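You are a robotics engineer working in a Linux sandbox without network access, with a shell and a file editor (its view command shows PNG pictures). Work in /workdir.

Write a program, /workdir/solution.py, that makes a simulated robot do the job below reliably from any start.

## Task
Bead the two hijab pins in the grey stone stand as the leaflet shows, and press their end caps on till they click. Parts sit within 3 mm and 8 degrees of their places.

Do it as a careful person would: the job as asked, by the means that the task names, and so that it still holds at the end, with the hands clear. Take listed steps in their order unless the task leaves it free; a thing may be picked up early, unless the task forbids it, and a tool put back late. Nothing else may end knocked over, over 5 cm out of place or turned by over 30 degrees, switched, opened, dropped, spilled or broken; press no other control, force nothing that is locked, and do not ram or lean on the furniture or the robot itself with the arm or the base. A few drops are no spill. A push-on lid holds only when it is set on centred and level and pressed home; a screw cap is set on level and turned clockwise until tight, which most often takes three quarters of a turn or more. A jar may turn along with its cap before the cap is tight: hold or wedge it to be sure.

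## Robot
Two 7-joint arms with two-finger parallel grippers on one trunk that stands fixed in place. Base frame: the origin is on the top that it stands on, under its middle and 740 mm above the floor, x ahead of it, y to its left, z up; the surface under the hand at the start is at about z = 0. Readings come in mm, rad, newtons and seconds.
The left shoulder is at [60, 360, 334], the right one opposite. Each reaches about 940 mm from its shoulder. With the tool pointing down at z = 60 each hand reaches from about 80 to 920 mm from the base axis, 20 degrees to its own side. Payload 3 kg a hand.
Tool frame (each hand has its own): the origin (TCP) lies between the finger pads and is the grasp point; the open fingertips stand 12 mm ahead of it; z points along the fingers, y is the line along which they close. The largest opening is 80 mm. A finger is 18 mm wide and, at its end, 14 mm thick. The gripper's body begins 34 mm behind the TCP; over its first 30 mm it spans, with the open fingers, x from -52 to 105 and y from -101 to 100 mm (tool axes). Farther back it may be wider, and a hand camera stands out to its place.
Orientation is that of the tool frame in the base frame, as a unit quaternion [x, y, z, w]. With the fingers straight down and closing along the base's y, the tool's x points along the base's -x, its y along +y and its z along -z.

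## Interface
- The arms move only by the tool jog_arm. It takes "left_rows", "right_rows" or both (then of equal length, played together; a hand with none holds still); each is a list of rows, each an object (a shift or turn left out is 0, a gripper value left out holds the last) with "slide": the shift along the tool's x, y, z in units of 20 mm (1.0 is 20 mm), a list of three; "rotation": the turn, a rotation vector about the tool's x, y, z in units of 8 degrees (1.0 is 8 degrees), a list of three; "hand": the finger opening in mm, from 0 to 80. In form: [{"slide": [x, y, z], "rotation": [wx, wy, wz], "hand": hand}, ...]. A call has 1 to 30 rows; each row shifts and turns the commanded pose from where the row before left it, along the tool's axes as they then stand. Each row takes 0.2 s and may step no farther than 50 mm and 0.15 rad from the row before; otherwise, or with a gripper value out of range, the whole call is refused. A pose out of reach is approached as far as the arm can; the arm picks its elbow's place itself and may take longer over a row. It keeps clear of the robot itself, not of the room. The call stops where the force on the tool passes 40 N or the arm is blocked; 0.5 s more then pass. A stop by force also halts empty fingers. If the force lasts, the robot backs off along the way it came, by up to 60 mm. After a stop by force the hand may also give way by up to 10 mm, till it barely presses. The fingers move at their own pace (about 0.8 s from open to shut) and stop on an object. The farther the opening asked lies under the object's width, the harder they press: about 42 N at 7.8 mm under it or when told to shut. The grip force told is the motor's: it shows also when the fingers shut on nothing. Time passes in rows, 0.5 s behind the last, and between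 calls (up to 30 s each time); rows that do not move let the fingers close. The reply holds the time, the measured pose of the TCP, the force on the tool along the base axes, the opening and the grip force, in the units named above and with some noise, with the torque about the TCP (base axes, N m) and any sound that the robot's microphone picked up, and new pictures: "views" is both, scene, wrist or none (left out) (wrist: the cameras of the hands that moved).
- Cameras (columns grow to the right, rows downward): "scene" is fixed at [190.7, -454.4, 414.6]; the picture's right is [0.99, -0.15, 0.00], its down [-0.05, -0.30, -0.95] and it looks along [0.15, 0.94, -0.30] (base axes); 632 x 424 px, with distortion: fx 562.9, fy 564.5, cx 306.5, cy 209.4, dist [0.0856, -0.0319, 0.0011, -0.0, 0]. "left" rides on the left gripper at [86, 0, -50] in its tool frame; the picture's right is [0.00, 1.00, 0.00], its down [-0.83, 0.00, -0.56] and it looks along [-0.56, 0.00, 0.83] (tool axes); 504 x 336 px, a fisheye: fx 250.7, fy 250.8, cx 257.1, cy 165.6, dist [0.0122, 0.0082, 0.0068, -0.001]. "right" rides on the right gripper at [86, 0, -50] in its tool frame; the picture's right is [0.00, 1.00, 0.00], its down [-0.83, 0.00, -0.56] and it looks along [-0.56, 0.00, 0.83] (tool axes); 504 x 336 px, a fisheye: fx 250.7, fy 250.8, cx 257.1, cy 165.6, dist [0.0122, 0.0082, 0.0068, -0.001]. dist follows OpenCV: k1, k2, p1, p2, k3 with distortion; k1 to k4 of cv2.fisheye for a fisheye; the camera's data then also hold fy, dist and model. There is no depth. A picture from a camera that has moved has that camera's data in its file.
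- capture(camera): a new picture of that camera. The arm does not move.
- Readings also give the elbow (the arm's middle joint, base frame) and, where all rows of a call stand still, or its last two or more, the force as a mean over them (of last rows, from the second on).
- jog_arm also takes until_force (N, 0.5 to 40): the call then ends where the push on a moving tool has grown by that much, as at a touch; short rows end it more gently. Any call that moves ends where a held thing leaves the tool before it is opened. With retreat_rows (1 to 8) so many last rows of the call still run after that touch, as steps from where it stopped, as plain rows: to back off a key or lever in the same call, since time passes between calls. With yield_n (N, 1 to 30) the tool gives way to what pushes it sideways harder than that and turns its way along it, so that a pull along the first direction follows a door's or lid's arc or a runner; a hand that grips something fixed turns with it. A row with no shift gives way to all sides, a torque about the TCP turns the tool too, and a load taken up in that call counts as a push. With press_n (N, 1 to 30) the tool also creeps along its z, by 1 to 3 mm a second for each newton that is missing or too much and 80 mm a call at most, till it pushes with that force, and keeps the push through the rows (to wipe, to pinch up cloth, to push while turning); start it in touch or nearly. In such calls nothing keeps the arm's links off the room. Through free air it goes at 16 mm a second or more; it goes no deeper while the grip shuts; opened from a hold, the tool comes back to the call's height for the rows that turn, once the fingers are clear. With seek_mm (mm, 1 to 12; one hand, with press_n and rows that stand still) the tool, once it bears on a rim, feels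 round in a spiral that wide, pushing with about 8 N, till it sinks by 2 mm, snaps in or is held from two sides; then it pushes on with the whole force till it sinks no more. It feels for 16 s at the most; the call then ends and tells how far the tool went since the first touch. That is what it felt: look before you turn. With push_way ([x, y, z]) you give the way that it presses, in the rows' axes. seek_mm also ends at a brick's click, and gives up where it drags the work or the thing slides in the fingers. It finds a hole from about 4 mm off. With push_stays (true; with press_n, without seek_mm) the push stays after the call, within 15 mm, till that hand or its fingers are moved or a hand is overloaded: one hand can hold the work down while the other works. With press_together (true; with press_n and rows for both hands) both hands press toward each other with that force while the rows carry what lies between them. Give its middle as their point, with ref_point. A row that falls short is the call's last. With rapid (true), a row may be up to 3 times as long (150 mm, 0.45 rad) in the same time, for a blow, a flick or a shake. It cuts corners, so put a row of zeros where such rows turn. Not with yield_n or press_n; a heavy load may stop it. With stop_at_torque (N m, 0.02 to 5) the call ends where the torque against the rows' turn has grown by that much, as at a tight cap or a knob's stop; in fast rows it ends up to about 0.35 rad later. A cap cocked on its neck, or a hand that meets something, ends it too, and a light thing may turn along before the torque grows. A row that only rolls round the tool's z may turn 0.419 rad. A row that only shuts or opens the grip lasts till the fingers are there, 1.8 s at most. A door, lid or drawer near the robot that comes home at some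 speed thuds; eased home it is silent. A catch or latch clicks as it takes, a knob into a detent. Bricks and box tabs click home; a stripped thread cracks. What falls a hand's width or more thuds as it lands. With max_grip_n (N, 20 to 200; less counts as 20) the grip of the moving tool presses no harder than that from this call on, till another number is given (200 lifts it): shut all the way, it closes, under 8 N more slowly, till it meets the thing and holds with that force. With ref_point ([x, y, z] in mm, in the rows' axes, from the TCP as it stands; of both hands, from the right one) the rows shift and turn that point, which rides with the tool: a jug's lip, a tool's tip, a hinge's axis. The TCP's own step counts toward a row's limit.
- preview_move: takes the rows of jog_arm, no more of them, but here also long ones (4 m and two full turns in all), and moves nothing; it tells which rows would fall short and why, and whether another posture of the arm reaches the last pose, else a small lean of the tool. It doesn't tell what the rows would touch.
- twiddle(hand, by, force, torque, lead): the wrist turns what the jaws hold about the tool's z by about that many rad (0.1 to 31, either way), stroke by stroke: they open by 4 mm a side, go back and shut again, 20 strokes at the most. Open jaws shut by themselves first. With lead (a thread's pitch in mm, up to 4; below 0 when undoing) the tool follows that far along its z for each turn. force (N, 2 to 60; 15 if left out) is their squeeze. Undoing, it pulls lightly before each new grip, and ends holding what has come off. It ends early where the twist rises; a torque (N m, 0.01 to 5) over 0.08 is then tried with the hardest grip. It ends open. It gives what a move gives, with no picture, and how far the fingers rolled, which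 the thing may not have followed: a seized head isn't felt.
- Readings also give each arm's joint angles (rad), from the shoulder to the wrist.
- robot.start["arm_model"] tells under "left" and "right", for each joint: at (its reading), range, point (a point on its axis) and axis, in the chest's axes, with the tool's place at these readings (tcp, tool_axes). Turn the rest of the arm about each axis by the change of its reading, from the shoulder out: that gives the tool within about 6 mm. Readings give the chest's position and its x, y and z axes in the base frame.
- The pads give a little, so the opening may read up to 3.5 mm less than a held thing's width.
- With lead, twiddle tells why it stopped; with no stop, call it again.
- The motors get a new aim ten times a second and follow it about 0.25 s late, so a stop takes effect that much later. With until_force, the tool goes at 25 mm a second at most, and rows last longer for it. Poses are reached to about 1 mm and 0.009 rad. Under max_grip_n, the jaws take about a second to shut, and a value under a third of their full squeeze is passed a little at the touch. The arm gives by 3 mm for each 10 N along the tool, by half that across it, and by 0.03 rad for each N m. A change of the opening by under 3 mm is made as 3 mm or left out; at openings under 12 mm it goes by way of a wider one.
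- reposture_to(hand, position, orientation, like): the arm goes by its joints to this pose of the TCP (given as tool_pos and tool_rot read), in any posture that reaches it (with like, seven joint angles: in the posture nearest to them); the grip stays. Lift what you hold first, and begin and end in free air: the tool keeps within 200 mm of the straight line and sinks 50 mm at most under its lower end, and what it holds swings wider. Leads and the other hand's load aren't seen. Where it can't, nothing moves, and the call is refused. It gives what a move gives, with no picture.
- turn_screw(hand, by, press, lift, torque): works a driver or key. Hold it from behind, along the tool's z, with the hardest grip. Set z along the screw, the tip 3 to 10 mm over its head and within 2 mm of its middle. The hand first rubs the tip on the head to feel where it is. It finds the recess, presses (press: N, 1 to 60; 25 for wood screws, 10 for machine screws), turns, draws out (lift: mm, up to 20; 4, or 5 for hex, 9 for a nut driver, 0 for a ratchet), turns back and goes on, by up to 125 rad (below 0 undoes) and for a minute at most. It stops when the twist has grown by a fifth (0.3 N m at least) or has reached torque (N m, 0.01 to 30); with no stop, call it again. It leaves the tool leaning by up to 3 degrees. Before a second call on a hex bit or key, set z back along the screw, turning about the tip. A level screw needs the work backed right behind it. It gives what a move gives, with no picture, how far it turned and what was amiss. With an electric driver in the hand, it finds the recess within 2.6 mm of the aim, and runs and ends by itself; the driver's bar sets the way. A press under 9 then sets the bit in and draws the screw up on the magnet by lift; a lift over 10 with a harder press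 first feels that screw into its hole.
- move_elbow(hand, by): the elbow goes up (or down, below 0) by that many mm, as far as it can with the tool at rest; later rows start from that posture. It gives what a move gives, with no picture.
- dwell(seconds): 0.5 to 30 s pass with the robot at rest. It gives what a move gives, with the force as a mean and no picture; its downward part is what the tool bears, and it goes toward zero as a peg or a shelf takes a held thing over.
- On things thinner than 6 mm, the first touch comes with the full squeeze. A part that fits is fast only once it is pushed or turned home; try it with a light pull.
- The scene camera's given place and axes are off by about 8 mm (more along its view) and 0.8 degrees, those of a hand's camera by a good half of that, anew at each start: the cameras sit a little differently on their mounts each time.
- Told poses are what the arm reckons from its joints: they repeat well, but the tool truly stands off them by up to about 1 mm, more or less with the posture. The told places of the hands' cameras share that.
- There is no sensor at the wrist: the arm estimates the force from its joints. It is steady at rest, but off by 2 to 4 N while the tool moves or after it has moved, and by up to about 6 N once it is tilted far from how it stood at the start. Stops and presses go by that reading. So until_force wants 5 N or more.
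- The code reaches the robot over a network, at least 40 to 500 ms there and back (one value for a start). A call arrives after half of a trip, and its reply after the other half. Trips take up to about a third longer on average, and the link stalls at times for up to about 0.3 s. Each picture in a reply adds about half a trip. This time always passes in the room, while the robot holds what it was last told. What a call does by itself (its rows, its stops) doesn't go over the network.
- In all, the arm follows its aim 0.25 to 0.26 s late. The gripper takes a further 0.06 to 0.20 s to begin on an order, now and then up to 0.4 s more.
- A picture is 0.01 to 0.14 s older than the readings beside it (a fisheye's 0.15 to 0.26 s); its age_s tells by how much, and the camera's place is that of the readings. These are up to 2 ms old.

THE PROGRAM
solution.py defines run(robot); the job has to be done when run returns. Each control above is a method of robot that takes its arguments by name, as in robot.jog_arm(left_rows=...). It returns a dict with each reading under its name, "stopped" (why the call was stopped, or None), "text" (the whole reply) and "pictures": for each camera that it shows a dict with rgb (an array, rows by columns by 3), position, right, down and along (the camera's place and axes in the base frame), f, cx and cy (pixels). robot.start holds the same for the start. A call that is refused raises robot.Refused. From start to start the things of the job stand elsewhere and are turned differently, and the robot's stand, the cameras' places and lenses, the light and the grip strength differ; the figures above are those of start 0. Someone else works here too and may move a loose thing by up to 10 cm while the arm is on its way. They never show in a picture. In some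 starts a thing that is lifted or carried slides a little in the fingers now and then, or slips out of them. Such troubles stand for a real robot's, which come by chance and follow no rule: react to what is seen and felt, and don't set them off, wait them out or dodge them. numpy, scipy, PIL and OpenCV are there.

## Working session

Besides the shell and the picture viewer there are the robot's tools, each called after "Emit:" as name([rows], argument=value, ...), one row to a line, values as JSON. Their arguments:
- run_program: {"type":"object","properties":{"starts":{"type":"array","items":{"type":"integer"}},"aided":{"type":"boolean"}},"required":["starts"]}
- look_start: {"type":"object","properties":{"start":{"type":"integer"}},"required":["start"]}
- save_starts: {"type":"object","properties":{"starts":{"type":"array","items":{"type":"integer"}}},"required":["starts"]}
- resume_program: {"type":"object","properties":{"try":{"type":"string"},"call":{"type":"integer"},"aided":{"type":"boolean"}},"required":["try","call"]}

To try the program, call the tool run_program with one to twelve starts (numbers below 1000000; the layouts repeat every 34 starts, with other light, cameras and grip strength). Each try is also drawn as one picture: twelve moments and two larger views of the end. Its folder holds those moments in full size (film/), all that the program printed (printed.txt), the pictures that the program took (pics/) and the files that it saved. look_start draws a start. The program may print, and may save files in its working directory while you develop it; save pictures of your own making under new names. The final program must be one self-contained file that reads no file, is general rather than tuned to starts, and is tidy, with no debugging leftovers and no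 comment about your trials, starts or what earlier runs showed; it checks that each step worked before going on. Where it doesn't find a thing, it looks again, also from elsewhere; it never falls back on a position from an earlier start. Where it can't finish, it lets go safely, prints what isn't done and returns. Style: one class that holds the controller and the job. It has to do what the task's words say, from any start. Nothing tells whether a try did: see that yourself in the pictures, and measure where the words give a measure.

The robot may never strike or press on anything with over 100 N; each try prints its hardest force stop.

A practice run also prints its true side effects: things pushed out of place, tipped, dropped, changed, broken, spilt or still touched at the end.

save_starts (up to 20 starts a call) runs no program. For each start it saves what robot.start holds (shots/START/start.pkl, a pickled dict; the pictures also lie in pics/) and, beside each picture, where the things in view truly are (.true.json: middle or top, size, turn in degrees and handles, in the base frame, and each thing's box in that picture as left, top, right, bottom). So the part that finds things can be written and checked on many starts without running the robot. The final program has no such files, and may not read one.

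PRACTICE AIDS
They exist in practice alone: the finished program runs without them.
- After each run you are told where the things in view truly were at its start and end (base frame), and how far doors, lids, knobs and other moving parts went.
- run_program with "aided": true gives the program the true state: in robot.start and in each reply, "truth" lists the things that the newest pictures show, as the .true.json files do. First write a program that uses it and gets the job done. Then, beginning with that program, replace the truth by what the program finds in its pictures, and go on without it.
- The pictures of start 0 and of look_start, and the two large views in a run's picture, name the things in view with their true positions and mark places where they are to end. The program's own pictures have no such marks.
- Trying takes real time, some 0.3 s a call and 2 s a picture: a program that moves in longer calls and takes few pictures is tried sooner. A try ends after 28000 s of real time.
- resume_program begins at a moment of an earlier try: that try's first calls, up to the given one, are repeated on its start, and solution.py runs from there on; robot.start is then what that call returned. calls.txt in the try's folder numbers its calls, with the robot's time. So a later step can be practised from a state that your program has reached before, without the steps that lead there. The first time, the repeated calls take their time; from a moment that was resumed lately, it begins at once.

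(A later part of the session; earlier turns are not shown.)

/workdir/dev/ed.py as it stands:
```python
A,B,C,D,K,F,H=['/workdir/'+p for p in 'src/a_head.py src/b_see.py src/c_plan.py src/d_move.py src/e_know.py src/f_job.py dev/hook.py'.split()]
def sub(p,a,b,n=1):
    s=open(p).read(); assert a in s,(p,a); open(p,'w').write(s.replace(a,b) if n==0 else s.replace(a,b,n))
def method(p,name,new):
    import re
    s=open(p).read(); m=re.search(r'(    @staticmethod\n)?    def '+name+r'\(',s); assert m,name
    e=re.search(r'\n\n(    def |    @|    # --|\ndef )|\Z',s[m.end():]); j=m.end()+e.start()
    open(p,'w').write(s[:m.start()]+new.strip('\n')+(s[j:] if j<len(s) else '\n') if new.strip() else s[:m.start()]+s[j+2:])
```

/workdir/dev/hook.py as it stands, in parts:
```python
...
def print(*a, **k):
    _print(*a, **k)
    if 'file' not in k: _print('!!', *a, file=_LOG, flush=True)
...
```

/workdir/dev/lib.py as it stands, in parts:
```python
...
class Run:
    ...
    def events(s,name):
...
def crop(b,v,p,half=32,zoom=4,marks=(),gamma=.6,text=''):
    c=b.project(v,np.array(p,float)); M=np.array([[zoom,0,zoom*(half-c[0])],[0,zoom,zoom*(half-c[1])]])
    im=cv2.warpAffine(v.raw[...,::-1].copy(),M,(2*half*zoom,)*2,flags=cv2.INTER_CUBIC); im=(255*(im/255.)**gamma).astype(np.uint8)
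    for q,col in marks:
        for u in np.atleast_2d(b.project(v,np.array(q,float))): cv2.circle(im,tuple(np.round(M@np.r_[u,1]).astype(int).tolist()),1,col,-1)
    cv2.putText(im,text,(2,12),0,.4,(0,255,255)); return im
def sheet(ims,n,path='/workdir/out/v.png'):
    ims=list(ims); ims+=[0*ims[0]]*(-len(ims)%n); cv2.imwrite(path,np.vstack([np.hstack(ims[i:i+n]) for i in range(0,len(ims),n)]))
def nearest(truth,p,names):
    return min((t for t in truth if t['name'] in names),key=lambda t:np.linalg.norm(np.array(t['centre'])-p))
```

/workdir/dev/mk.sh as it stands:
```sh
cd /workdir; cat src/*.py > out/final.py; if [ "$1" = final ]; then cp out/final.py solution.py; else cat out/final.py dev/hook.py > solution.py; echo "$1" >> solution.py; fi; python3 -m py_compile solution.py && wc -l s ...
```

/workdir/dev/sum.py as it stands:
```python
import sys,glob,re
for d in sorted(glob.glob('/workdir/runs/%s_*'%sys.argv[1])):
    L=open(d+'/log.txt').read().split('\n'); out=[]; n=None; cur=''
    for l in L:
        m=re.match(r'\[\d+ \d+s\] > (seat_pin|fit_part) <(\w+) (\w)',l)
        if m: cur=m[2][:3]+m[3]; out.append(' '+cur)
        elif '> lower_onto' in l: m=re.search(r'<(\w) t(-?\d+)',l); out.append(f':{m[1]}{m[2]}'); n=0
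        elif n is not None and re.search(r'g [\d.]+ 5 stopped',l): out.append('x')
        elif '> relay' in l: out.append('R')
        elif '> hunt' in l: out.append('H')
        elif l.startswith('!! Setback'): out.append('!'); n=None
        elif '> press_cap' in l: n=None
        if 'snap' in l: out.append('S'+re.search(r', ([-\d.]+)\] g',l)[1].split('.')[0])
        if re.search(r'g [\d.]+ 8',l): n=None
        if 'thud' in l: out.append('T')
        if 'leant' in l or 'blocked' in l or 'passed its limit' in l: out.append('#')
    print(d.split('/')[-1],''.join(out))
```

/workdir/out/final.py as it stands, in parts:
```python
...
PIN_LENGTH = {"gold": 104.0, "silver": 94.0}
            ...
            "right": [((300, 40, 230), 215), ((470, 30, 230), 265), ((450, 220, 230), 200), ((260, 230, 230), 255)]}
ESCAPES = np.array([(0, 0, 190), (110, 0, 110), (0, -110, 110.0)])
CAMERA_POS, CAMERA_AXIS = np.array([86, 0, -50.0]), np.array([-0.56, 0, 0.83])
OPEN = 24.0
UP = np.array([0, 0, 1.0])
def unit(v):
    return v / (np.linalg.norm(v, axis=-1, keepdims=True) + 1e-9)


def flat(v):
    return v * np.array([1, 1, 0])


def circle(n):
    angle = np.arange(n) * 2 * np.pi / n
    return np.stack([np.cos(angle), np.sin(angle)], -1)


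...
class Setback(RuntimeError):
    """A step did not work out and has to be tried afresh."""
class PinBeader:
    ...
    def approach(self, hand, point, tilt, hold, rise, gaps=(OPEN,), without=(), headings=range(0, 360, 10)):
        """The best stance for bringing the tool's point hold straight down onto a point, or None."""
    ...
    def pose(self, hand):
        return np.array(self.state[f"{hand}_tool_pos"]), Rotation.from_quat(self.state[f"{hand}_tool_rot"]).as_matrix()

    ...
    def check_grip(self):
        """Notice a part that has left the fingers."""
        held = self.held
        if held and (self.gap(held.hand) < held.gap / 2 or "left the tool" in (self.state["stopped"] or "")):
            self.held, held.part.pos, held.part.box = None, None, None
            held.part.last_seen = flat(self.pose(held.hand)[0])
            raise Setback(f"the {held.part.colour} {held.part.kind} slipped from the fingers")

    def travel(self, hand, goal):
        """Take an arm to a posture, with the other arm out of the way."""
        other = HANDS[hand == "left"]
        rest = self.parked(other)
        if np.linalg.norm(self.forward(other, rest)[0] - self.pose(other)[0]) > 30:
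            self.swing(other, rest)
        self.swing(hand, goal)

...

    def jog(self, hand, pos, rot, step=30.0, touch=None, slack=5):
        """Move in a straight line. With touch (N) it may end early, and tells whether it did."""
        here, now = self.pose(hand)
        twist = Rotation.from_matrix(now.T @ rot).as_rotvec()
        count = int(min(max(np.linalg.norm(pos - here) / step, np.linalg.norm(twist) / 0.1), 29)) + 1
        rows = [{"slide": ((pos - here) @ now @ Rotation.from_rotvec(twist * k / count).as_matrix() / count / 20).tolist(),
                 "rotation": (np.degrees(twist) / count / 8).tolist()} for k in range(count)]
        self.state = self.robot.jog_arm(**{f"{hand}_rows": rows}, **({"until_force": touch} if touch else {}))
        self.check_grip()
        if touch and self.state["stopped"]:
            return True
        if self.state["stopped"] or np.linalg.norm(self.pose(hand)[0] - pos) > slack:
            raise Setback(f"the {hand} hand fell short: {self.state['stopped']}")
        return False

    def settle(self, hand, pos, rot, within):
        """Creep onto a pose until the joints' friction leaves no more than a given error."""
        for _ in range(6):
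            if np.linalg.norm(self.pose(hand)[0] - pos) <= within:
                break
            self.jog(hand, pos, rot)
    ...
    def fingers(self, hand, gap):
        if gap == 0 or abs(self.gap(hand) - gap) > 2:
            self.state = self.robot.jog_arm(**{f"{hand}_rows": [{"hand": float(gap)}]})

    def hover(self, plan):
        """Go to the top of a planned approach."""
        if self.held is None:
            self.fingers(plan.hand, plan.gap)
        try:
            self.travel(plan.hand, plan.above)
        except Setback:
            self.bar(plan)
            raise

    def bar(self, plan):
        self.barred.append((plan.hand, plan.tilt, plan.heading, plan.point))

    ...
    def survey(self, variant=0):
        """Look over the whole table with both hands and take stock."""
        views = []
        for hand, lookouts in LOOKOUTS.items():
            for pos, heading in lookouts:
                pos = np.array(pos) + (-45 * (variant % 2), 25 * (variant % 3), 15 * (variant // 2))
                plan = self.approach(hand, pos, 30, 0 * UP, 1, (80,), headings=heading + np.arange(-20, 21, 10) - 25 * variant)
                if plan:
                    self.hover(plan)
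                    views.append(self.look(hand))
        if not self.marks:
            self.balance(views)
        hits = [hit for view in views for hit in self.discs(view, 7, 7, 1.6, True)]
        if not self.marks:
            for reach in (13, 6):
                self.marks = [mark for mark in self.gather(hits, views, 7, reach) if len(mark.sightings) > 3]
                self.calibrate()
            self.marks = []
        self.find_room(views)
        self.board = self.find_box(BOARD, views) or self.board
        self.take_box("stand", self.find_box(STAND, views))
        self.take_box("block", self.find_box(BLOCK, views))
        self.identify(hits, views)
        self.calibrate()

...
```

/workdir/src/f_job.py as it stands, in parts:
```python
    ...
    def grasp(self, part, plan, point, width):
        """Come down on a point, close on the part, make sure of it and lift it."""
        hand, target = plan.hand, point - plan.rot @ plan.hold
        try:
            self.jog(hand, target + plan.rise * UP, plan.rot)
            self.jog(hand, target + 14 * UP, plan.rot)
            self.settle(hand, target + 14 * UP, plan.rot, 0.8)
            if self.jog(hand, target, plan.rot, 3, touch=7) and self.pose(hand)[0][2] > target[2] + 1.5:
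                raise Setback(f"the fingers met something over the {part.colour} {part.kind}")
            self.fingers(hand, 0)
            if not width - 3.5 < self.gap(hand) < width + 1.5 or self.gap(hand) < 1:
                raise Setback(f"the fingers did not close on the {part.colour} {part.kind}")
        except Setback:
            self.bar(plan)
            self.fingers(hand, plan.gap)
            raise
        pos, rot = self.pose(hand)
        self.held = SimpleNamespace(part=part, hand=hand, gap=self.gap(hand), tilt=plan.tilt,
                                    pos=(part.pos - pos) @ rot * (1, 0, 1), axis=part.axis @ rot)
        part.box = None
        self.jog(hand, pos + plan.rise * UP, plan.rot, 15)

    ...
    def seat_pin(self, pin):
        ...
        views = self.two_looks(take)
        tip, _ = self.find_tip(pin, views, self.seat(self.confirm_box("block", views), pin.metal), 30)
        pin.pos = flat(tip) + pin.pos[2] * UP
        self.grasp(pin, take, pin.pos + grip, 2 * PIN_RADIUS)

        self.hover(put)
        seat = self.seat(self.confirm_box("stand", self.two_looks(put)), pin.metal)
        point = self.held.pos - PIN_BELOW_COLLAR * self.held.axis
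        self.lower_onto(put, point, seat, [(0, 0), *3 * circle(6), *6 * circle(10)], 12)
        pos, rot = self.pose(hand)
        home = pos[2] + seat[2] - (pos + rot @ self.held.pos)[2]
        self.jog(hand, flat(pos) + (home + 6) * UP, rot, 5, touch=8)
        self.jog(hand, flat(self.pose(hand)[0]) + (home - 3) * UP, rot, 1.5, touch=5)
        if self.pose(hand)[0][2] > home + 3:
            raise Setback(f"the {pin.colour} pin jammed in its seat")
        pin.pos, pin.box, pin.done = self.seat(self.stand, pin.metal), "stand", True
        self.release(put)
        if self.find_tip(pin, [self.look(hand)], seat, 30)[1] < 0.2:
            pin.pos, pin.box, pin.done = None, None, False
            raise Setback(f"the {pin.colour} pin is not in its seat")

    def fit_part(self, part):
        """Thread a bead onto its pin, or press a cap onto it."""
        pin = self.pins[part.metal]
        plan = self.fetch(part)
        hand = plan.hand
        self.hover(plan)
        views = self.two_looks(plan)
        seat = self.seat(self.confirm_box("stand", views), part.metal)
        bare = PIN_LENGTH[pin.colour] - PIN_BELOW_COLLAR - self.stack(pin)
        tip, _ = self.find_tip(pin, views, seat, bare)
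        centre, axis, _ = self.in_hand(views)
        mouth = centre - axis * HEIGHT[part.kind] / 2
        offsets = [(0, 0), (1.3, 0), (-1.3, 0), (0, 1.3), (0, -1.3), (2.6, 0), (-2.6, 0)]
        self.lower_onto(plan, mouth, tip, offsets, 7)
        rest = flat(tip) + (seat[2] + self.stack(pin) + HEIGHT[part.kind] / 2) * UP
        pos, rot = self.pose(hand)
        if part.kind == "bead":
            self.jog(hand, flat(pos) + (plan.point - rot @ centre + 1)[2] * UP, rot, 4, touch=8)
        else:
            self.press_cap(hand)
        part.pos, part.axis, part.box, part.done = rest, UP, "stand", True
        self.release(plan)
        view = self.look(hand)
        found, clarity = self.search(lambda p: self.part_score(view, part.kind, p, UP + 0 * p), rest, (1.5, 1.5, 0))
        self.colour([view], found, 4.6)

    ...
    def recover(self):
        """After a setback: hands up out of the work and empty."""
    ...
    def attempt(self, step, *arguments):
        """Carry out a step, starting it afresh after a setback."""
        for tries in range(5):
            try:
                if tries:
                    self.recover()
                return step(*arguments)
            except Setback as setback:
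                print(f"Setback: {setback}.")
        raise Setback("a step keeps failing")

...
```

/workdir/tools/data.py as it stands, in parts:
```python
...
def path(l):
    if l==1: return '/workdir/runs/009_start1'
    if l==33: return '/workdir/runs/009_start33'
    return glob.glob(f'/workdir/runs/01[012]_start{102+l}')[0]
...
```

Emit:
run_program(starts=[2,3,4,5], aided=true)

```text
start 2: the program ran to its end; ended at 551 s after 415 calls; force stops 0; side effects: none; picture: runs/022_start2/film.png
truly, at the start (base frame, mm): pin stand middle [238.0, 266.0, 26.0], turned -78.0 degrees; hijab pin middle [254.0, 131.0, 55.0], turned -65.0 degrees; bead middle [418.0, 401.0, 5.0], turned -48.0 degrees; bead middle [509.0, 310.0, 10.0], turned -152.0 degrees; bead middle [527.0, 382.0, 10.0], turned 157.0 degrees; bead middle [512.0, 484.0, 5.0], turned -56.0 degrees; hijab pin middle [298.0, 151.0, 50.0], turned -65.0 degrees; bead middle [312.0, 382.0, 5.0], turned 172.0 degrees; bead middle [388.0, 513.0, 5.0], turned -61.0 degrees; bead middle [392.0, 276.0, 5.0], turned -172.0 degrees; end cap middle [343.0, 341.0, 7.0], turned -74.0 degrees; end cap middle [330.0, 468.0, 7.0], turned -103.0 degrees; rolled hijab middle [437.0, 0.0, 46.0], turned -115.0 degrees; leaflet middle [677.0, 251.0, 133.0], turned -85.0 degrees; rolled hijab middle [437.0, -80.0, 46.0], turned 44.0 degrees; rolled hijab middle [357.0, 0.0, 46.0], turned 178.0 degrees
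truly, at the end (base frame, mm): pin stand middle [238.0, 266.0, 26.0], turned -78.0 degrees; hijab pin middle [232.0, 293.0, 57.0], turned 148.0 degrees; bead middle [232.0, 293.0, 66.0], turned 50.0 degrees; bead middle [232.0, 293.0, 96.0], turned 18.0 degrees; bead middle [233.0, 293.0, 86.0], turned 22.0 degrees; bead middle [232.0, 294.0, 76.0], turned 114.0 degrees; hijab pin middle [243.0, 239.0, 52.0], turned -155.0 degrees; bead middle [243.0, 238.0, 66.0], turned -126.0 degrees; bead middle [244.0, 238.0, 76.0], turned -43.0 degrees; bead middle [242.0, 238.0, 86.0], turned 170.0 degrees; end cap middle [232.0, 293.0, 109.0], turned -24.0 degrees; end cap middle [330.0, 468.0, 7.0], turned -103.0 degrees; rolled hijab middle [357.0, -80.0, 46.0], turned -23.0 degrees; rolled hijab middle [277.0, -80.0, 46.0], turned -90.0 degrees; rolled hijab middle [437.0, -80.0, 46.0], turned 44.0 degrees; bamboo organiser middle [336.0, -270.0, 32.0], turned -90.0 degrees
Setback: the right hand fell short: None.
Setback: no hand can get at the gold cap.
Setback: no hand can get at the gold cap.
Setback: no hand can get at the gold cap.
Setback: no hand can get at the gold cap.
Giving up: a step keeps failing.
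Not done: silver cap (silver)
cpu 36

start 3: the program ran to its end; ended at 649 s after 424 calls; force stops 0; side effects: none; picture: runs/022_start3/film.png
truly, at the start (base frame, mm): pin stand middle [244.0, 347.0, 26.0], turned -27.0 degrees; hijab pin middle [249.0, 190.0, 55.0], turned -98.0 degrees; bead middle [278.0, 74.0, 5.0], turned 124.0 degrees; bead middle [448.0, 67.0, 5.0], turned 119.0 degrees; bead middle [462.0, 371.0, 10.0], turned 134.0 degrees; bead middle [510.0, 132.0, 5.0], turned -60.0 degrees; hijab pin middle [296.0, 184.0, 50.0], turned -98.0 degrees; bead middle [396.0, 204.0, 10.0], turned -85.0 degrees; bead middle [475.0, 267.0, 10.0], turned 112.0 degrees; bead middle [421.0, 434.0, 5.0], turned -173.0 degrees; end cap middle [279.0, 470.0, 7.0], turned 108.0 degrees; end cap middle [336.0, 463.0, 7.0], turned -66.0 degrees; rolled hijab middle [387.0, -50.0, 46.0], turned -115.0 degrees; leaflet middle [643.0, 276.0, 133.0], turned -89.0 degrees; rolled hijab middle [387.0, -130.0, 46.0], turned 44.0 degrees; rolled hijab middle [307.0, -50.0, 46.0], turned 178.0 degrees
truly, at the end (base frame, mm): pin stand middle [244.0, 347.0, 26.0], turned -27.0 degrees; hijab pin middle [219.0, 359.0, 57.0], turned 28.0 degrees; bead middle [219.0, 359.0, 66.0], turned -19.0 degrees; bead middle [219.0, 360.0, 96.0], turned 77.0 degrees; bead middle [219.0, 359.0, 86.0], turned -114.0 degrees; bead middle [220.0, 359.0, 76.0], turned 140.0 degrees; hijab pin middle [268.0, 334.0, 52.0], turned 161.0 degrees; bead middle [268.0, 334.0, 66.0], turned -94.0 degrees; bead middle [269.0, 334.0, 76.0], turned -28.0 degrees; bead middle [268.0, 335.0, 86.0], turned -134.0 degrees; end cap middle [219.0, 359.0, 109.0],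 turned -162.0 degrees; end cap middle [336.0, 463.0, 7.0], turned -66.0 degrees; rolled hijab middle [307.0, -130.0, 46.0], turned -23.0 degrees; rolled hijab middle [387.0, -130.0, 46.0], turned 44.0 degrees; rolled hijab middle [227.0, -130.0, 46.0], turned -90.0 degrees; rolled hijab middle [307.0, -50.0, 46.0], turned 178.0 degrees
Setback: the right hand fell short: None.
Setback: no hand can get at the gold cap.
Setback: no hand can get at the gold cap.
Setback: no hand can get at the gold cap.
Setback: no hand can get at the gold cap.
Giving up: a step keeps failing.
Not done: silver cap (silver)
cpu 40

start 4: the program ran to its end; ended at 807 s after 523 calls; force stops 0; side effects: none; picture: runs/022_start4/film.png
truly, at the start (base frame, mm): pin stand middle [232.0, 305.0, 26.0], turned -162.0 degrees; hijab pin middle [318.0, 205.0, 55.0], turned -84.0 degrees; bead middle [402.0, 307.0, 5.0], turned 43.0 degrees; bead middle [324.0, 520.0, 5.0], turned -133.0 degrees; bead middle [546.0, 145.0, 5.0], turned -153.0 degrees; bead middle [462.0, 145.0, 5.0], turned 23.0 degrees; hijab pin middle [366.0, 210.0, 50.0], turned -84.0 degrees; bead middle [509.0, 206.0, 10.0], turned -99.0 degrees; bead middle [366.0, 477.0, 5.0], turned -35.0 degrees; bead middle [558.0, 463.0, 5.0], turned 130.0 degrees; end cap middle [178.0, 407.0, 7.0], turned -100.0 degrees; end cap middle [338.0, 359.0, 7.0], turned -135.0 degrees; rolled hijab middle [437.0, 0.0, 46.0], turned -115.0 degrees; rolled hijab middle [357.0, 0.0, 46.0], turned 178.0 degrees; rolled hijab middle [437.0, -80.0, 46.0], turned 44.0 degrees; wooden block middle [342.0, 208.0, 25.0], turned 6.0 degrees
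truly, at the end (base frame, mm): pin stand middle [232.0, 305.0, 26.0], turned -162.0 degrees; hijab pin middle [258.0, 313.0, 57.0], turned 140.0 degrees; bead middle [259.0, 313.0, 66.0], turned 17.0 degrees; bead middle [259.0, 313.0, 96.0], turned -114.0 degrees; bead middle [259.0, 313.0, 86.0], turned -32.0 degrees; bead middle [258.0, 313.0, 76.0], turned 54.0 degrees; hijab pin middle [205.0, 296.0, 52.0], turned -153.0 degrees; bead middle [206.0, 297.0, 66.0], turned 32.0 degrees; bead middle [205.0, 297.0, 76.0], turned -95.0 degrees; bead middle [206.0, 297.0, 86.0], turned -147.0 degrees; end cap middle [258.0, 313.0, 109.0], turned -115.0 degrees; end cap middle [205.0, 296.0, 99.0], turned -103.0 degrees; rolled hijab middle [357.0, -80.0, 46.0], turned -23.0 degrees; rolled hijab middle [277.0, -80.0, 46.0], turned -90.0 degrees; rolled hijab middle [437.0, -80.0, 46.0], turned 44.0 degrees; bamboo organiser middle [336.0, -270.0, 32.0], turned -90.0 degrees
Setback: no clear way for the left arm.
Setback: the right hand fell short: None.
Setback: no hand can get at the silver cap.
Setback: no hand can get at the silver cap.
Setback: no hand can get at the silver cap.
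Setback: no hand can get at the silver cap.
Giving up: a step keeps failing.
Both pins are beaded and capped.
cpu 42

start 5: the program ran to its end; ended at 635 s after 514 calls; force stops 0; side effects: none; picture: runs/022_start5/film.png
truly, at the start (base frame, mm): pin stand middle [262.0, 346.0, 26.0], turned 167.0 degrees; hijab pin middle [318.0, 160.0, 55.0], turned -80.0 degrees; bead middle [540.0, 454.0, 5.0], turned -34.0 degrees; bead middle [381.0, 318.0, 5.0], turned 6.0 degrees; bead middle [343.0, 98.0, 5.0], turned -22.0 degrees; bead middle [481.0, 277.0, 10.0], turned 178.0 degrees; hijab pin middle [365.0, 168.0, 50.0], turned -80.0 degrees; bead middle [241.0, 145.0, 5.0], turned 113.0 degrees; bead middle [262.0, 242.0, 5.0], turned -102.0 degrees; bead middle [522.0, 136.0, 5.0], turned 92.0 degrees; end cap middle [205.0, 484.0, 7.0], turned -17.0 degrees; end cap middle [389.0, 239.0, 7.0], turned 65.0 degrees; rolled hijab middle [437.0, 0.0, 46.0], turned -115.0 degrees; rolled hijab middle [437.0, -80.0, 46.0], turned 44.0 degrees; rolled hijab middle [357.0, 0.0, 46.0], turned 178.0 degrees; long divider middle [544.0, -145.0, 35.0], turned -90.0 degrees
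truly, at the end (base frame, mm): pin stand middle [262.0, 346.0, 26.0], turned 167.0 degrees; hijab pin middle [289.0, 339.0, 57.0], turned 116.0 degrees; bead middle [289.0, 339.0, 66.0], turned 164.0 degrees; bead middle [289.0, 339.0, 76.0], turned 18.0 degrees; bead middle [289.0, 340.0, 86.0], turned 80.0 degrees; bead middle [290.0, 339.0, 96.0], turned -143.0 degrees; hijab pin middle [235.0, 353.0, 52.0], turned 98.0 degrees; bead middle [235.0, 353.0, 66.0], turned -88.0 degrees; bead middle [234.0, 354.0, 76.0], turned 177.0 degrees; bead middle [235.0, 353.0, 86.0], turned 91.0 degrees; end cap middle [289.0, 339.0, 109.0], turned -27.0 degrees; end cap middle [235.0, 353.0, 99.0], turned -14.0 degrees; rolled hijab middle [357.0, -80.0, 46.0], turned -23.0 degrees; rolled hijab middle [277.0, -80.0, 46.0], turned -90.0 degrees; rolled hijab middle [437.0, -80.0, 46.0], turned 44.0 degrees; bamboo organiser middle [336.0, -270.0, 32.0], turned -90.0 degrees
Setback: the right arm refused a move: it found no way there; nothing moved.
Setback: the silver pin jammed in its seat.
Both pins are beaded and capped.
cpu 44
```

```bash
cd /workdir; python3 dev/sum.py 022; grep -B9 "fell short" runs/022_start2/log.txt | cut -c1-250; grep -B4 "fell short" runs/022_start[34]/log.txt -h| cut -c1-250;  grep -B3 -A6 -h "no clear way" runs/022_start4/log.txt | cut -c1-200; grep -B3 -A2 -h "refused a" runs/022_start5/log.txt | cut -c1-200; grep -B22 -A32 -h "jammed" runs/022_start5/log.txt | cut -c1-180
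```

```text
022_start2  golp:r25 silp:r25 greb:r35 blub:r15 whib:l35 pinb:l35 redb:l45 blab:l35 whib:r25 golc:r25S13! golcR! golcR! golcR! golcR!
022_start3  golp:r35 silp:r25 greb:r25 blub:r25 whib:r35 pinb:r25 redb:r35 blab:l35 whib:r35 golc:r35S9! golcR! golcR! golcR! golcR!
022_start4  golp:r25 silp:r60x greb:l35 blub:r45xxxx whib:r25 pinb:l45 redb:l35 blabR:l45 whibH:l35 golcR! golcR:l35xS10 silc:r25S8! silcR! silcR! silcR! silcR!
022_start5  golp:r25 silp! silp:r0x! silp:r0 greb:l35 blub:r25 whib:r25 pinb:r15 redbR:l35 blab:r25 whib:r25 golc:l35xxxS9 silc:r25S9
    .397 jog r [233.1 292.6 128.6] F [0.4, -0.4, 2.2] g 12.2 
    .398 jog r [233.  292.6 128.6] F [0.4, -0.5, 2.2] g 12.2 
    .399 jog r [232.2 293.6 128.7] F [-0.1, -0.7, 2.0] g 12.2 
    .400 jog r [231.9 293.  119.2] F [0.6, -1.6, 3.6] g 12.2 5
[400 525s] > press_cap right
    .401 jog r [232.4 293.8 119.1] F [0.8, -1.6, 10.2] g 12.2 
    .402 jog r [232.9 294.2 118. ] F [0.7, -1.8, 13.7] g 12.2  heard: snap
    .403 jog r [232.8 294.1 117.9] F [0.4, -1.6, 2.7] g 24.2 
    .404 jog r [231.5 292.9 148. ] F [-0.9, -0.5, -0.8] g 24.2 
!! Setback: the right hand fell short: None.
[410 622s] > press_cap right
    .411 jog r [218.8 360.  118. ] F [-0.2, -0.1, 9.9] g 11.8  heard: snap
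    .412 jog r [219.  359.9 118. ] F [-0.4, -0.8, -2.1] g 23.7 
    .413 jog r [218.  359.5 148.6] F [0.3, -0.1, -1.7] g 23.7 
!! Setback: the right hand fell short: None.
--
[509 780s] > press_cap right
    .510 jog r [205.5 296.4 107.7] F [-2.2, -1.3, 8.7] g 11.6  heard: snap
    .511 jog r [205.5 296.4 107.7] F [0.0, -1.0, -2.3] g 23.8 
    .512 jog r [205.7 295.6 138.9] F [-0.3, -1.1, -2.5] g 23.8 
!! Setback: the right hand fell short: None.
[430 659s] > tune left
[430 659s] > hover <l t45 h240 c2.0 p[178. 406.   7.] y29>
    .431 jog l [257.9 313.7 155.4] F [1.3, 2.9, -0.2] g 79.9 
!! Setback: no clear way for the left arm.
[431 662s] > recover
[431 662s] > fit_part <gold cap [177.8 406.    7. ] >
[431 662s] > relay <gold cap [177.8 406.    7. ] > (<l t35 h170 c0.3 p[258. 313. 108.] y0> <r t25 h210 c0.4 p[258. 313. 108.] y0> <r t35 h190 c0.5 p[258. 313. 108.] y0> <l t45 h170 c0.6 p[258. 313. 10
[431 662s] > pick <gold cap [177.8 406.    7. ] > <l t50 h190 c2.2 p[178. 406.   7.] y-29>
[431 662s] > tune left
[431 662s] > hover <l t50 h190 c2.2 p[178. 406.   7.] y-29>
    .94 rep r [381.9 153.7 188.9] F [-1.0, -0.2, 0.5] g 2.2 
    .95 rep r [282.1 282.1 179.6] F [-0.2, -1.1, 0.0] g 2.2 
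   REFUSED reposture_to it found no way there; nothing moved
!! Setback: the right arm refused a move: it found no way there; nothing moved.
[95 128s] > recover
[95 128s] > seat_pin <silver pin [365.3 169.4  50. ] >
    .108 jog r [366.3 169.  141.9] F [-0.3, -1.2, -0.4] g 2.2 
[108 145s] > hover <r t0 h350 c1.7 p[234. 353.  80.] y0>
    .109 rep r [287.1 276.9 259.1] F [0.4, -1.4, 0.6] g 2.2 
    .110 rep r [241.1 300.7 199.4] F [0.1, -2.3, 0.4] g 2.2 
    .111 rep r [232.6 352.9 145.8] F [0.6, -1.4, 0.0] g 2.2 
    .112 jog r [221.9 332.5 146.1] F [1.2, -0.6, 0.1] g 2.2 
[116]   confirm_box stand -> <box [261.5 347.6   0. ] 167.4 s0.82> 
[116 154s] > lower_onto <r t0 h350 c1.7 p[234. 353.  80.] y0> [ 0.11 -0.17 75.1 ] [234.16 353.66  52.  ] ((0 0) [3. 0.] [1.5 2.6] [-1.5  2.6]) 12
    .117 jog r [234.  353.7 145.8] F [0.4, -1.0, 0.2] g 2.2 
    .118 jog r [233.9 353.3 129.7] F [-0.1, -1.3, 0.7] g 2.2 
    .119 jog r [234.6 353.3 122.5] F [1.1, -1.7, 0.9] g 2.2 5 stopped in row 7 (right hand): the force on the tool changed by as much as was asked; the commanded pose now l
    .120 jog r [233.7 352.9 132.2] F [0.0, -1.5, -0.3] g 2.2 
    .121 jog r [237.6 352.9 132. ] F [0.2, -0.7, 1.0] g 2.2 
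    .122 jog r [236.8 353.9 130.3] F [-0.1, -1.2, 0.8] g 2.2 
    .123 jog r [236.6 353.9 129.8] F [0.7, -1.3, 0.6] g 2.2 
    .124 jog r [236.6 352.3 129.8] F [-0.1, -1.2, 1.2] g 2.2 
    .125 jog r [237.4 353.  130.6] F [-0.3, -1.8, -0.4] g 2.2 
    .126 jog r [237.3 353.  130.6] F [-0.3, -1.8, -0.4] g 2.2 
    .127 jog r [235.7 353.2 130.7] F [-0.1, -1.2, 0.3] g 2.2 
    .128 jog r [235.5 352.6 114.9] F [-1.8, -1.5, -0.1] g 2.2 5
    .129 jog r [235.6 353.   93.5] F [-0.6, -2.9, -0.6] g 2.2 8 stopped in row 6 (right hand): the force on the tool changed by as much as was asked; the commanded pose now l
    .130 jog r [235.7 352.8  93.3] F [-0.6, -1.6, 1.2] g 2.2 5 stopped in row 3 (right hand): the force on the tool changed by as much as was asked; the commanded pose now l
!! Setback: the silver pin jammed in its seat.
[130 171s] > recover
    .131 jog r [236.3 352.9 138.6] F [-0.1, -1.4, -0.4] g 2.2 15
[131 174s] > seat_pin <silver pin [366.7 169.2  50. ] >
[131 174s] > tune right
[131 174s] > hover <r t0 h310 c0.3 p[367. 169.  78.] y0>
    .132 rep r [260.9 313.2 162.3] F [-0.1, -0.5, 0.1] g 2.2 
    .133 rep r [366.3 167.5 225.2] F [-0.1, -0.9, 0.0] g 2.2 
    .134 rep r [366.6 168.7 141.9] F [0.2, -1.5, 0.5] g 2.2 
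    .135 jog r [344.  160.4 141.8] F [-0.1, -0.7, 0.7] g 2.2 
    .138 jog r [378.5 189.3 141.8] F [-0.5, -1.3, 0.3] g 2.2 
[140]   confirm_box block -> <box [342.3 166.9   0. ] 10.6 s0.97> 
[140]   find_tip <silver pin [366.7 169.2  50. ] > -> ([364.95 171.34  97.  ] 0.13)  TRUE [378.0, 190.0, 115.0] tilt 1
[140 186s] > grasp <silver pin [365.  171.3  50. ] > <r t0 h310 c0.3 p[367. 169.  78.] y0> [364.95 171.34  78.  ] 2.80
    .141 jog r [365.6 171.2 142.4] F [0.6, -1.8, 0.6] g 2.2 
    .142 jog r [364.2 171.3  91.7] F [1.2, -0.9, 1.2] g 2.2 
    .143 jog r [365.1 171.3  92. ] F [-0.7, -1.0, 1.3] g 2.2 
    .144 jog r [365.2 171.1  78.1] F [-0.3, -0.8, 0.3] g 2.2 7
    .145 jog r [365.3 171.   78.1] F [-0.2, -0.9, 0.2] g 2.2 
    .146 jog r [365.6 170.9 141.9] F [-0.1, -1.6, 0.3] g 2.2 
[146 193s] > hover <r t0 h350 c1.6 p[234. 353.  80.] y0>
    .147 rep r [286.9 278.8 261.2] F [0.4, -1.4, -0.7] g 2.2 
    .148 rep r [243.2 301.4 202.9] F [-0.7, -1.6, 0.7] g 2.2 
    .149 rep r [233.2 352.9 145.4] F [0.1, -1.2, -0.5] g 2.2 
    .150 jog r [221.1 332.1 145.5] F [0.3, -1.3, 0.1] g 2.2 
[154]   confirm_box stand -> <box [261.6 348.    0. ] 166.8 s0.82> 
[154 202s] > lower_onto <r t0 h350 c1.6 p[234. 353.  80.] y0> [-0.54 -0.09 75.1 ] [234.35 354.34  52.  ] ((0 0) [3. 0.] [1.5 2.6] [-1.5  2.6]) 12
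    .155 jog r [235.7 354.2 145.6] F [0.5, -1.1, 0.2] g 2.2 
    .156 jog r [235.  354.4 130.4] F [-0.3, -0.7, 0.6] g 2.2 
    .157 jog r [233.9 354.2 115.2] F [-2.8, -3.9, 2.1] g 2.2 5
    .158 jog r [234.7 353.9  85.7] F [-1.4, -6.2, 2.3] g 2.2 8
    .159 jog r [234.5 353.7  79.7] F [0.1, -1.8, 0.6] g 2.2 5 stopped in row 6 (right hand): the force on the tool changed by as much as was asked; the commanded pose now l
    .160 jog r [234.7 354.6  79.7] F [-0.1, -0.5, 0.2] g 24.2 
```

```bash
cd /workdir; cat > dev/v.py <<'E'
from lib import *
r=Run('020_start17')
for call,a,res,T in r.events('inspect'):
    if call in (395,): print(nearest(T,a[0].pos,['bead']))
ims=[]
for name in ('022_start5','022_start4','022_start3'):
  r=Run(name)
  for call,a,res,T in r.events('confirm_box'):
    if r.b.held and r.b.held.part.kind=='pin' and (name,call) not in (('022_start5',140),('022_start5',154)):
        p,R=r.b.pose(r.b.held.hand); h=r.b.held; v=a[1][-1]
        ims.append(crop(r.b,v,p+R@(h.pos-5*h.axis),half=80,zoom=2,marks=[([p+R@(h.pos+k*h.axis) for k in (-47,0,9,PIN_LENGTH[h.part.colour]-47)],(0,0,255))],text=f'{name} {call} t{h.tilt}'))
sheet(ims,3)
E
python3 dev/v.py; grep -A12 "fit_part <blue" runs/022_start4/log.txt | grep -v "^    \."| cut -c1-200; grep "find_tip\|in_hand" runs/022_start4/log.txt | sed -n 7,8p | cut -c1-220;  grep "find_tip\|in_hand" runs/022_start5/log.txt | tail -4 | cut -c1-220
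```

```text
{'name': 'bead', 'centre': [311.0, 420.0, 7.0], 'size': [15.0, 15.0, 10.0], 'yaw': 36.0, 'tilt': 90, 'foot_top_z': [-3.0, 17.0]}
[164 254s] > fit_part <blue bead [509.  204.9  10. ] >
[164 254s] > pick <blue bead [509.  204.9  10. ] > <r t45 h340 c0.6 p[509. 205.  10.] y0>
[164 254s] > tune right
[164 254s] > hover <r t45 h340 c0.6 p[509. 205.  10.] y0>
[173]   inspect <blue bead [507.5 206.   10. ] > -> True  TRUE [509.0, 206.0, 10.0] tilt 0
[173 268s] > grasp <blue bead [507.5 206.   10. ] > <r t45 h340 c0.6 p[509. 205.  10.] y0> [507.54 205.99  10.  ] 15.00
[188]   find_tip <silver pin [204.9 295.3  52. ] > -> ([205.38 296.25  99.  ] 0.36)  TRUE [205.0, 296.0, 52.0] tilt 0
[188]   in_hand (<v> <v>) -> ([-4.63 -0.74 10.91] [ 0.71  0.   -0.71] 0.55)  was [-5.78 -0.    9.77] [ 0.71  0.   -0.71] world [190.21 266.39 133.9 ] [-0.  0.  1.] TRUE [191.0, 266.0, 134.0] tilt 1
[454]   find_tip <gold pin [288.4 341.1  52. ] > -> ([288.54 339.93 109.  ] 0.49)  TRUE [289.0, 340.0, 57.0] tilt 0
[454]   in_hand (<v> <v>) -> ([-6.72 -0.15  8.1 ] [ 0.57  0.   -0.82] 0.41)  was [-6.01 -0.    8.61] [ 0.57  0.   -0.82] world [308.21 318.15 143.7 ] [0. 0. 1.] TRUE [307.0, 318.0, 144.0] tilt 0
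[500]   find_tip <silver pin [233.7 353.3  52. ] > -> ([236.14 354.31  99.  ] 0.53)  TRUE [235.0, 353.0, 52.0] tilt 0
[500]   in_hand (<v> <v>) -> ([-4.32  0.87  8.58] [ 0.42  0.   -0.91] 0.38)  was [-4.91 -0.    8.31] [ 0.42  0.   -0.91] world [256.86 339.17 135.  ] [ 0.01 -0.    1.  ] TRUE [256.0, 338.0, 135.0] tilt 0
```

View /workdir/out/v.png

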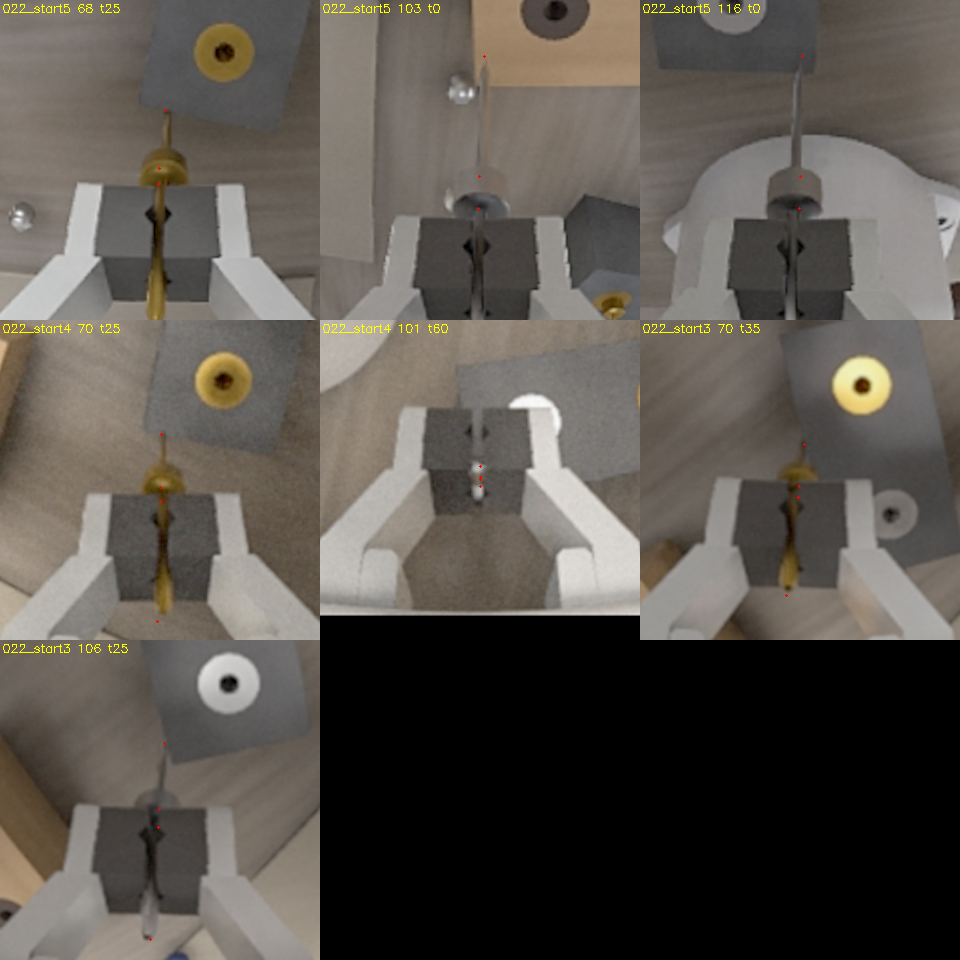

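```bash
cd /workdir; python3 - <<'E'
import sys; sys.path.insert(0,'dev')
from ed import *
method(D,'jog','''
    def jog(self, hand, pos, rot, step=30.0, touch=None, slack=5):
        """Move in a straight line. With touch (N) it may end early, and tells whether it did."""
        for _ in range(2):
            here, now = self.pose(hand)
            twist = Rotation.from_matrix(now.T @ rot).as_rotvec()
            count = int(min(max(np.linalg.norm(pos - here) / step, np.linalg.norm(twist) / 0.1), 29)) + 1
            turned = Rotation.from_rotvec(np.outer(np.arange(count) / count, twist)).as_matrix()
            rows = [{"slide": ((pos - here) @ now @ part / count / 20).tolist(),
                     "rotation": (np.degrees(twist) / count / 8).tolist()} for part in turned]
            self.state = self.robot.jog_arm(**{f"{hand}_rows": rows}, **({"until_force": touch} if touch else {}))
            self.check_grip()
            if self.state["stopped"]:
                if touch:
                    return True
                break
            if np.linalg.norm(self.pose(hand)[0] - pos) <= slack:
                return False
        raise Setback(f"the {hand} hand fell short of its aim")
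''')
method(D,'hover','''
    def hover(self, plan):
        """Go to the top of a planned approach."""
        try:
            if self.held is None:
                self.fingers(plan.hand, OPEN)
            self.travel(plan.hand, plan.above)
        except Setback:
            self.bar(plan)
            raise
''')
sub(K,'plan = self.approach(hand, pos, 30, 0 * UP, 1, (80,), headings=','plan = self.approach(hand, pos, 30, 0 * UP, 1, headings=')
sub(F,'''            self.jog(hand, target + plan.rise * UP, plan.rot)
''','''            self.jog(hand, target + plan.rise * UP, plan.rot)
            self.fingers(hand, plan.gap)
''')
method(F,'lower_onto','''
    def lower_onto(self, plan, mouth, target, pitch, depth):
        """Lower the held part until its mouth (tool frame) is depth below a target, feeling round if it is stopped."""
        hand, rot = plan.hand, plan.rot
        across = np.array([unit(flat(rot[:, 0])), rot[:, 1]])
        aims = [target + pitch * offset @ across for offset in SPIRAL]
        touch = (target - rot @ mouth)[2]
        brim, tried = touch, []
        while aims:
            aim = aims.pop(0)
            over = flat(aim - rot @ mouth)
            self.jog(hand, over + self.pose(hand)[0][2] * UP, rot)
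            if not self.jog(hand, over + (brim + 3) * UP, rot, 5, touch=7):
                for _ in range(5):
                    pos, now = self.pose(hand)
                    miss = flat(aim - pos - now @ mouth)
                    if np.linalg.norm(miss) < 0.3 * pitch:
                        break
                    self.jog(hand, pos + 0.6 * miss, now)
                self.jog(hand, flat(self.pose(hand)[0]) + (touch - depth) * UP, self.pose(hand)[1], 2, touch=5)
            reached = self.pose(hand)[0][2]
            brim = max(brim, reached)
            if reached < brim - 0.55 * depth:
                return
            if tried and min(tried)[0] < brim - 0.55 * depth:
                aims.insert(0, tried.pop(tried.index(min(tried)))[2])
            else:
                tried.append((reached, len(aims), aim))
            self.jog(hand, flat(self.pose(hand)[0]) + (brim + 4) * UP, rot)
        self.jog(hand, self.pose(hand)[0] + 15 * UP, rot)
        raise Setback(f"the {self.held.part.colour} {self.held.part.kind} did not go on")
''')
sub(F,"self.lower_onto(put, point, seat, [(0, 0), *3 * circle(6), *6 * circle(10)], 12)","self.lower_onto(put, point, seat, 2.6, 12)")
sub(F,'''        offsets = [(0, 0), (1.3, 0), (-1.3, 0), (0, 1.3), (0, -1.3), (2.6, 0), (-2.6, 0)]
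        self.lower_onto(plan, mouth, tip, offsets, 7)
''','''        self.lower_onto(plan, mouth, tip, 1.4, 7)
''')
sub(F,'''        self.jog(hand, flat(pos) + (home + 6) * UP, rot, 5, touch=8)
        self.jog(hand, flat(self.pose(hand)[0]) + (home - 3) * UP, rot, 1.5, touch=5)
        if self.pose(hand)[0][2] > home + 3:
            raise Setback(f"the {pin.colour} pin jammed in its seat")
''','''        self.jog(hand, flat(pos) + (home + 6) * UP, rot, 5, touch=9)
        self.jog(hand, flat(self.pose(hand)[0]) + (home - 2) * UP, rot, 1.5, touch=5)
''')
sub(A,"ESCAPES =","""# The offsets, ahead and sideways, at which a hole is felt for.
SPIRAL = np.array([(0, 0), (1, 0), (-1, 0), (0, 1), (0, -1), (0.9, 0.9), (-0.9, -0.9), (0.9, -0.9), (-0.9, 0.9),
                   (2, 0), (-2, 0), (0, 0), (1.9, 0.9), (-1.9, -0.9), (1.9, -0.9), (-1.9, 0.9), (3, 0), (-3, 0)])
ESCAPES =""")
sub(F,'''        for tries in range(5):
            try:
                if tries:
                    self.recover()
''','''        for tries in range(7):
            try:
                if tries:
                    self.recover()
                if arguments and arguments[0].done:
                    return
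''')
E
sh dev/mk.sh
```

```text
1430 solution.py
```

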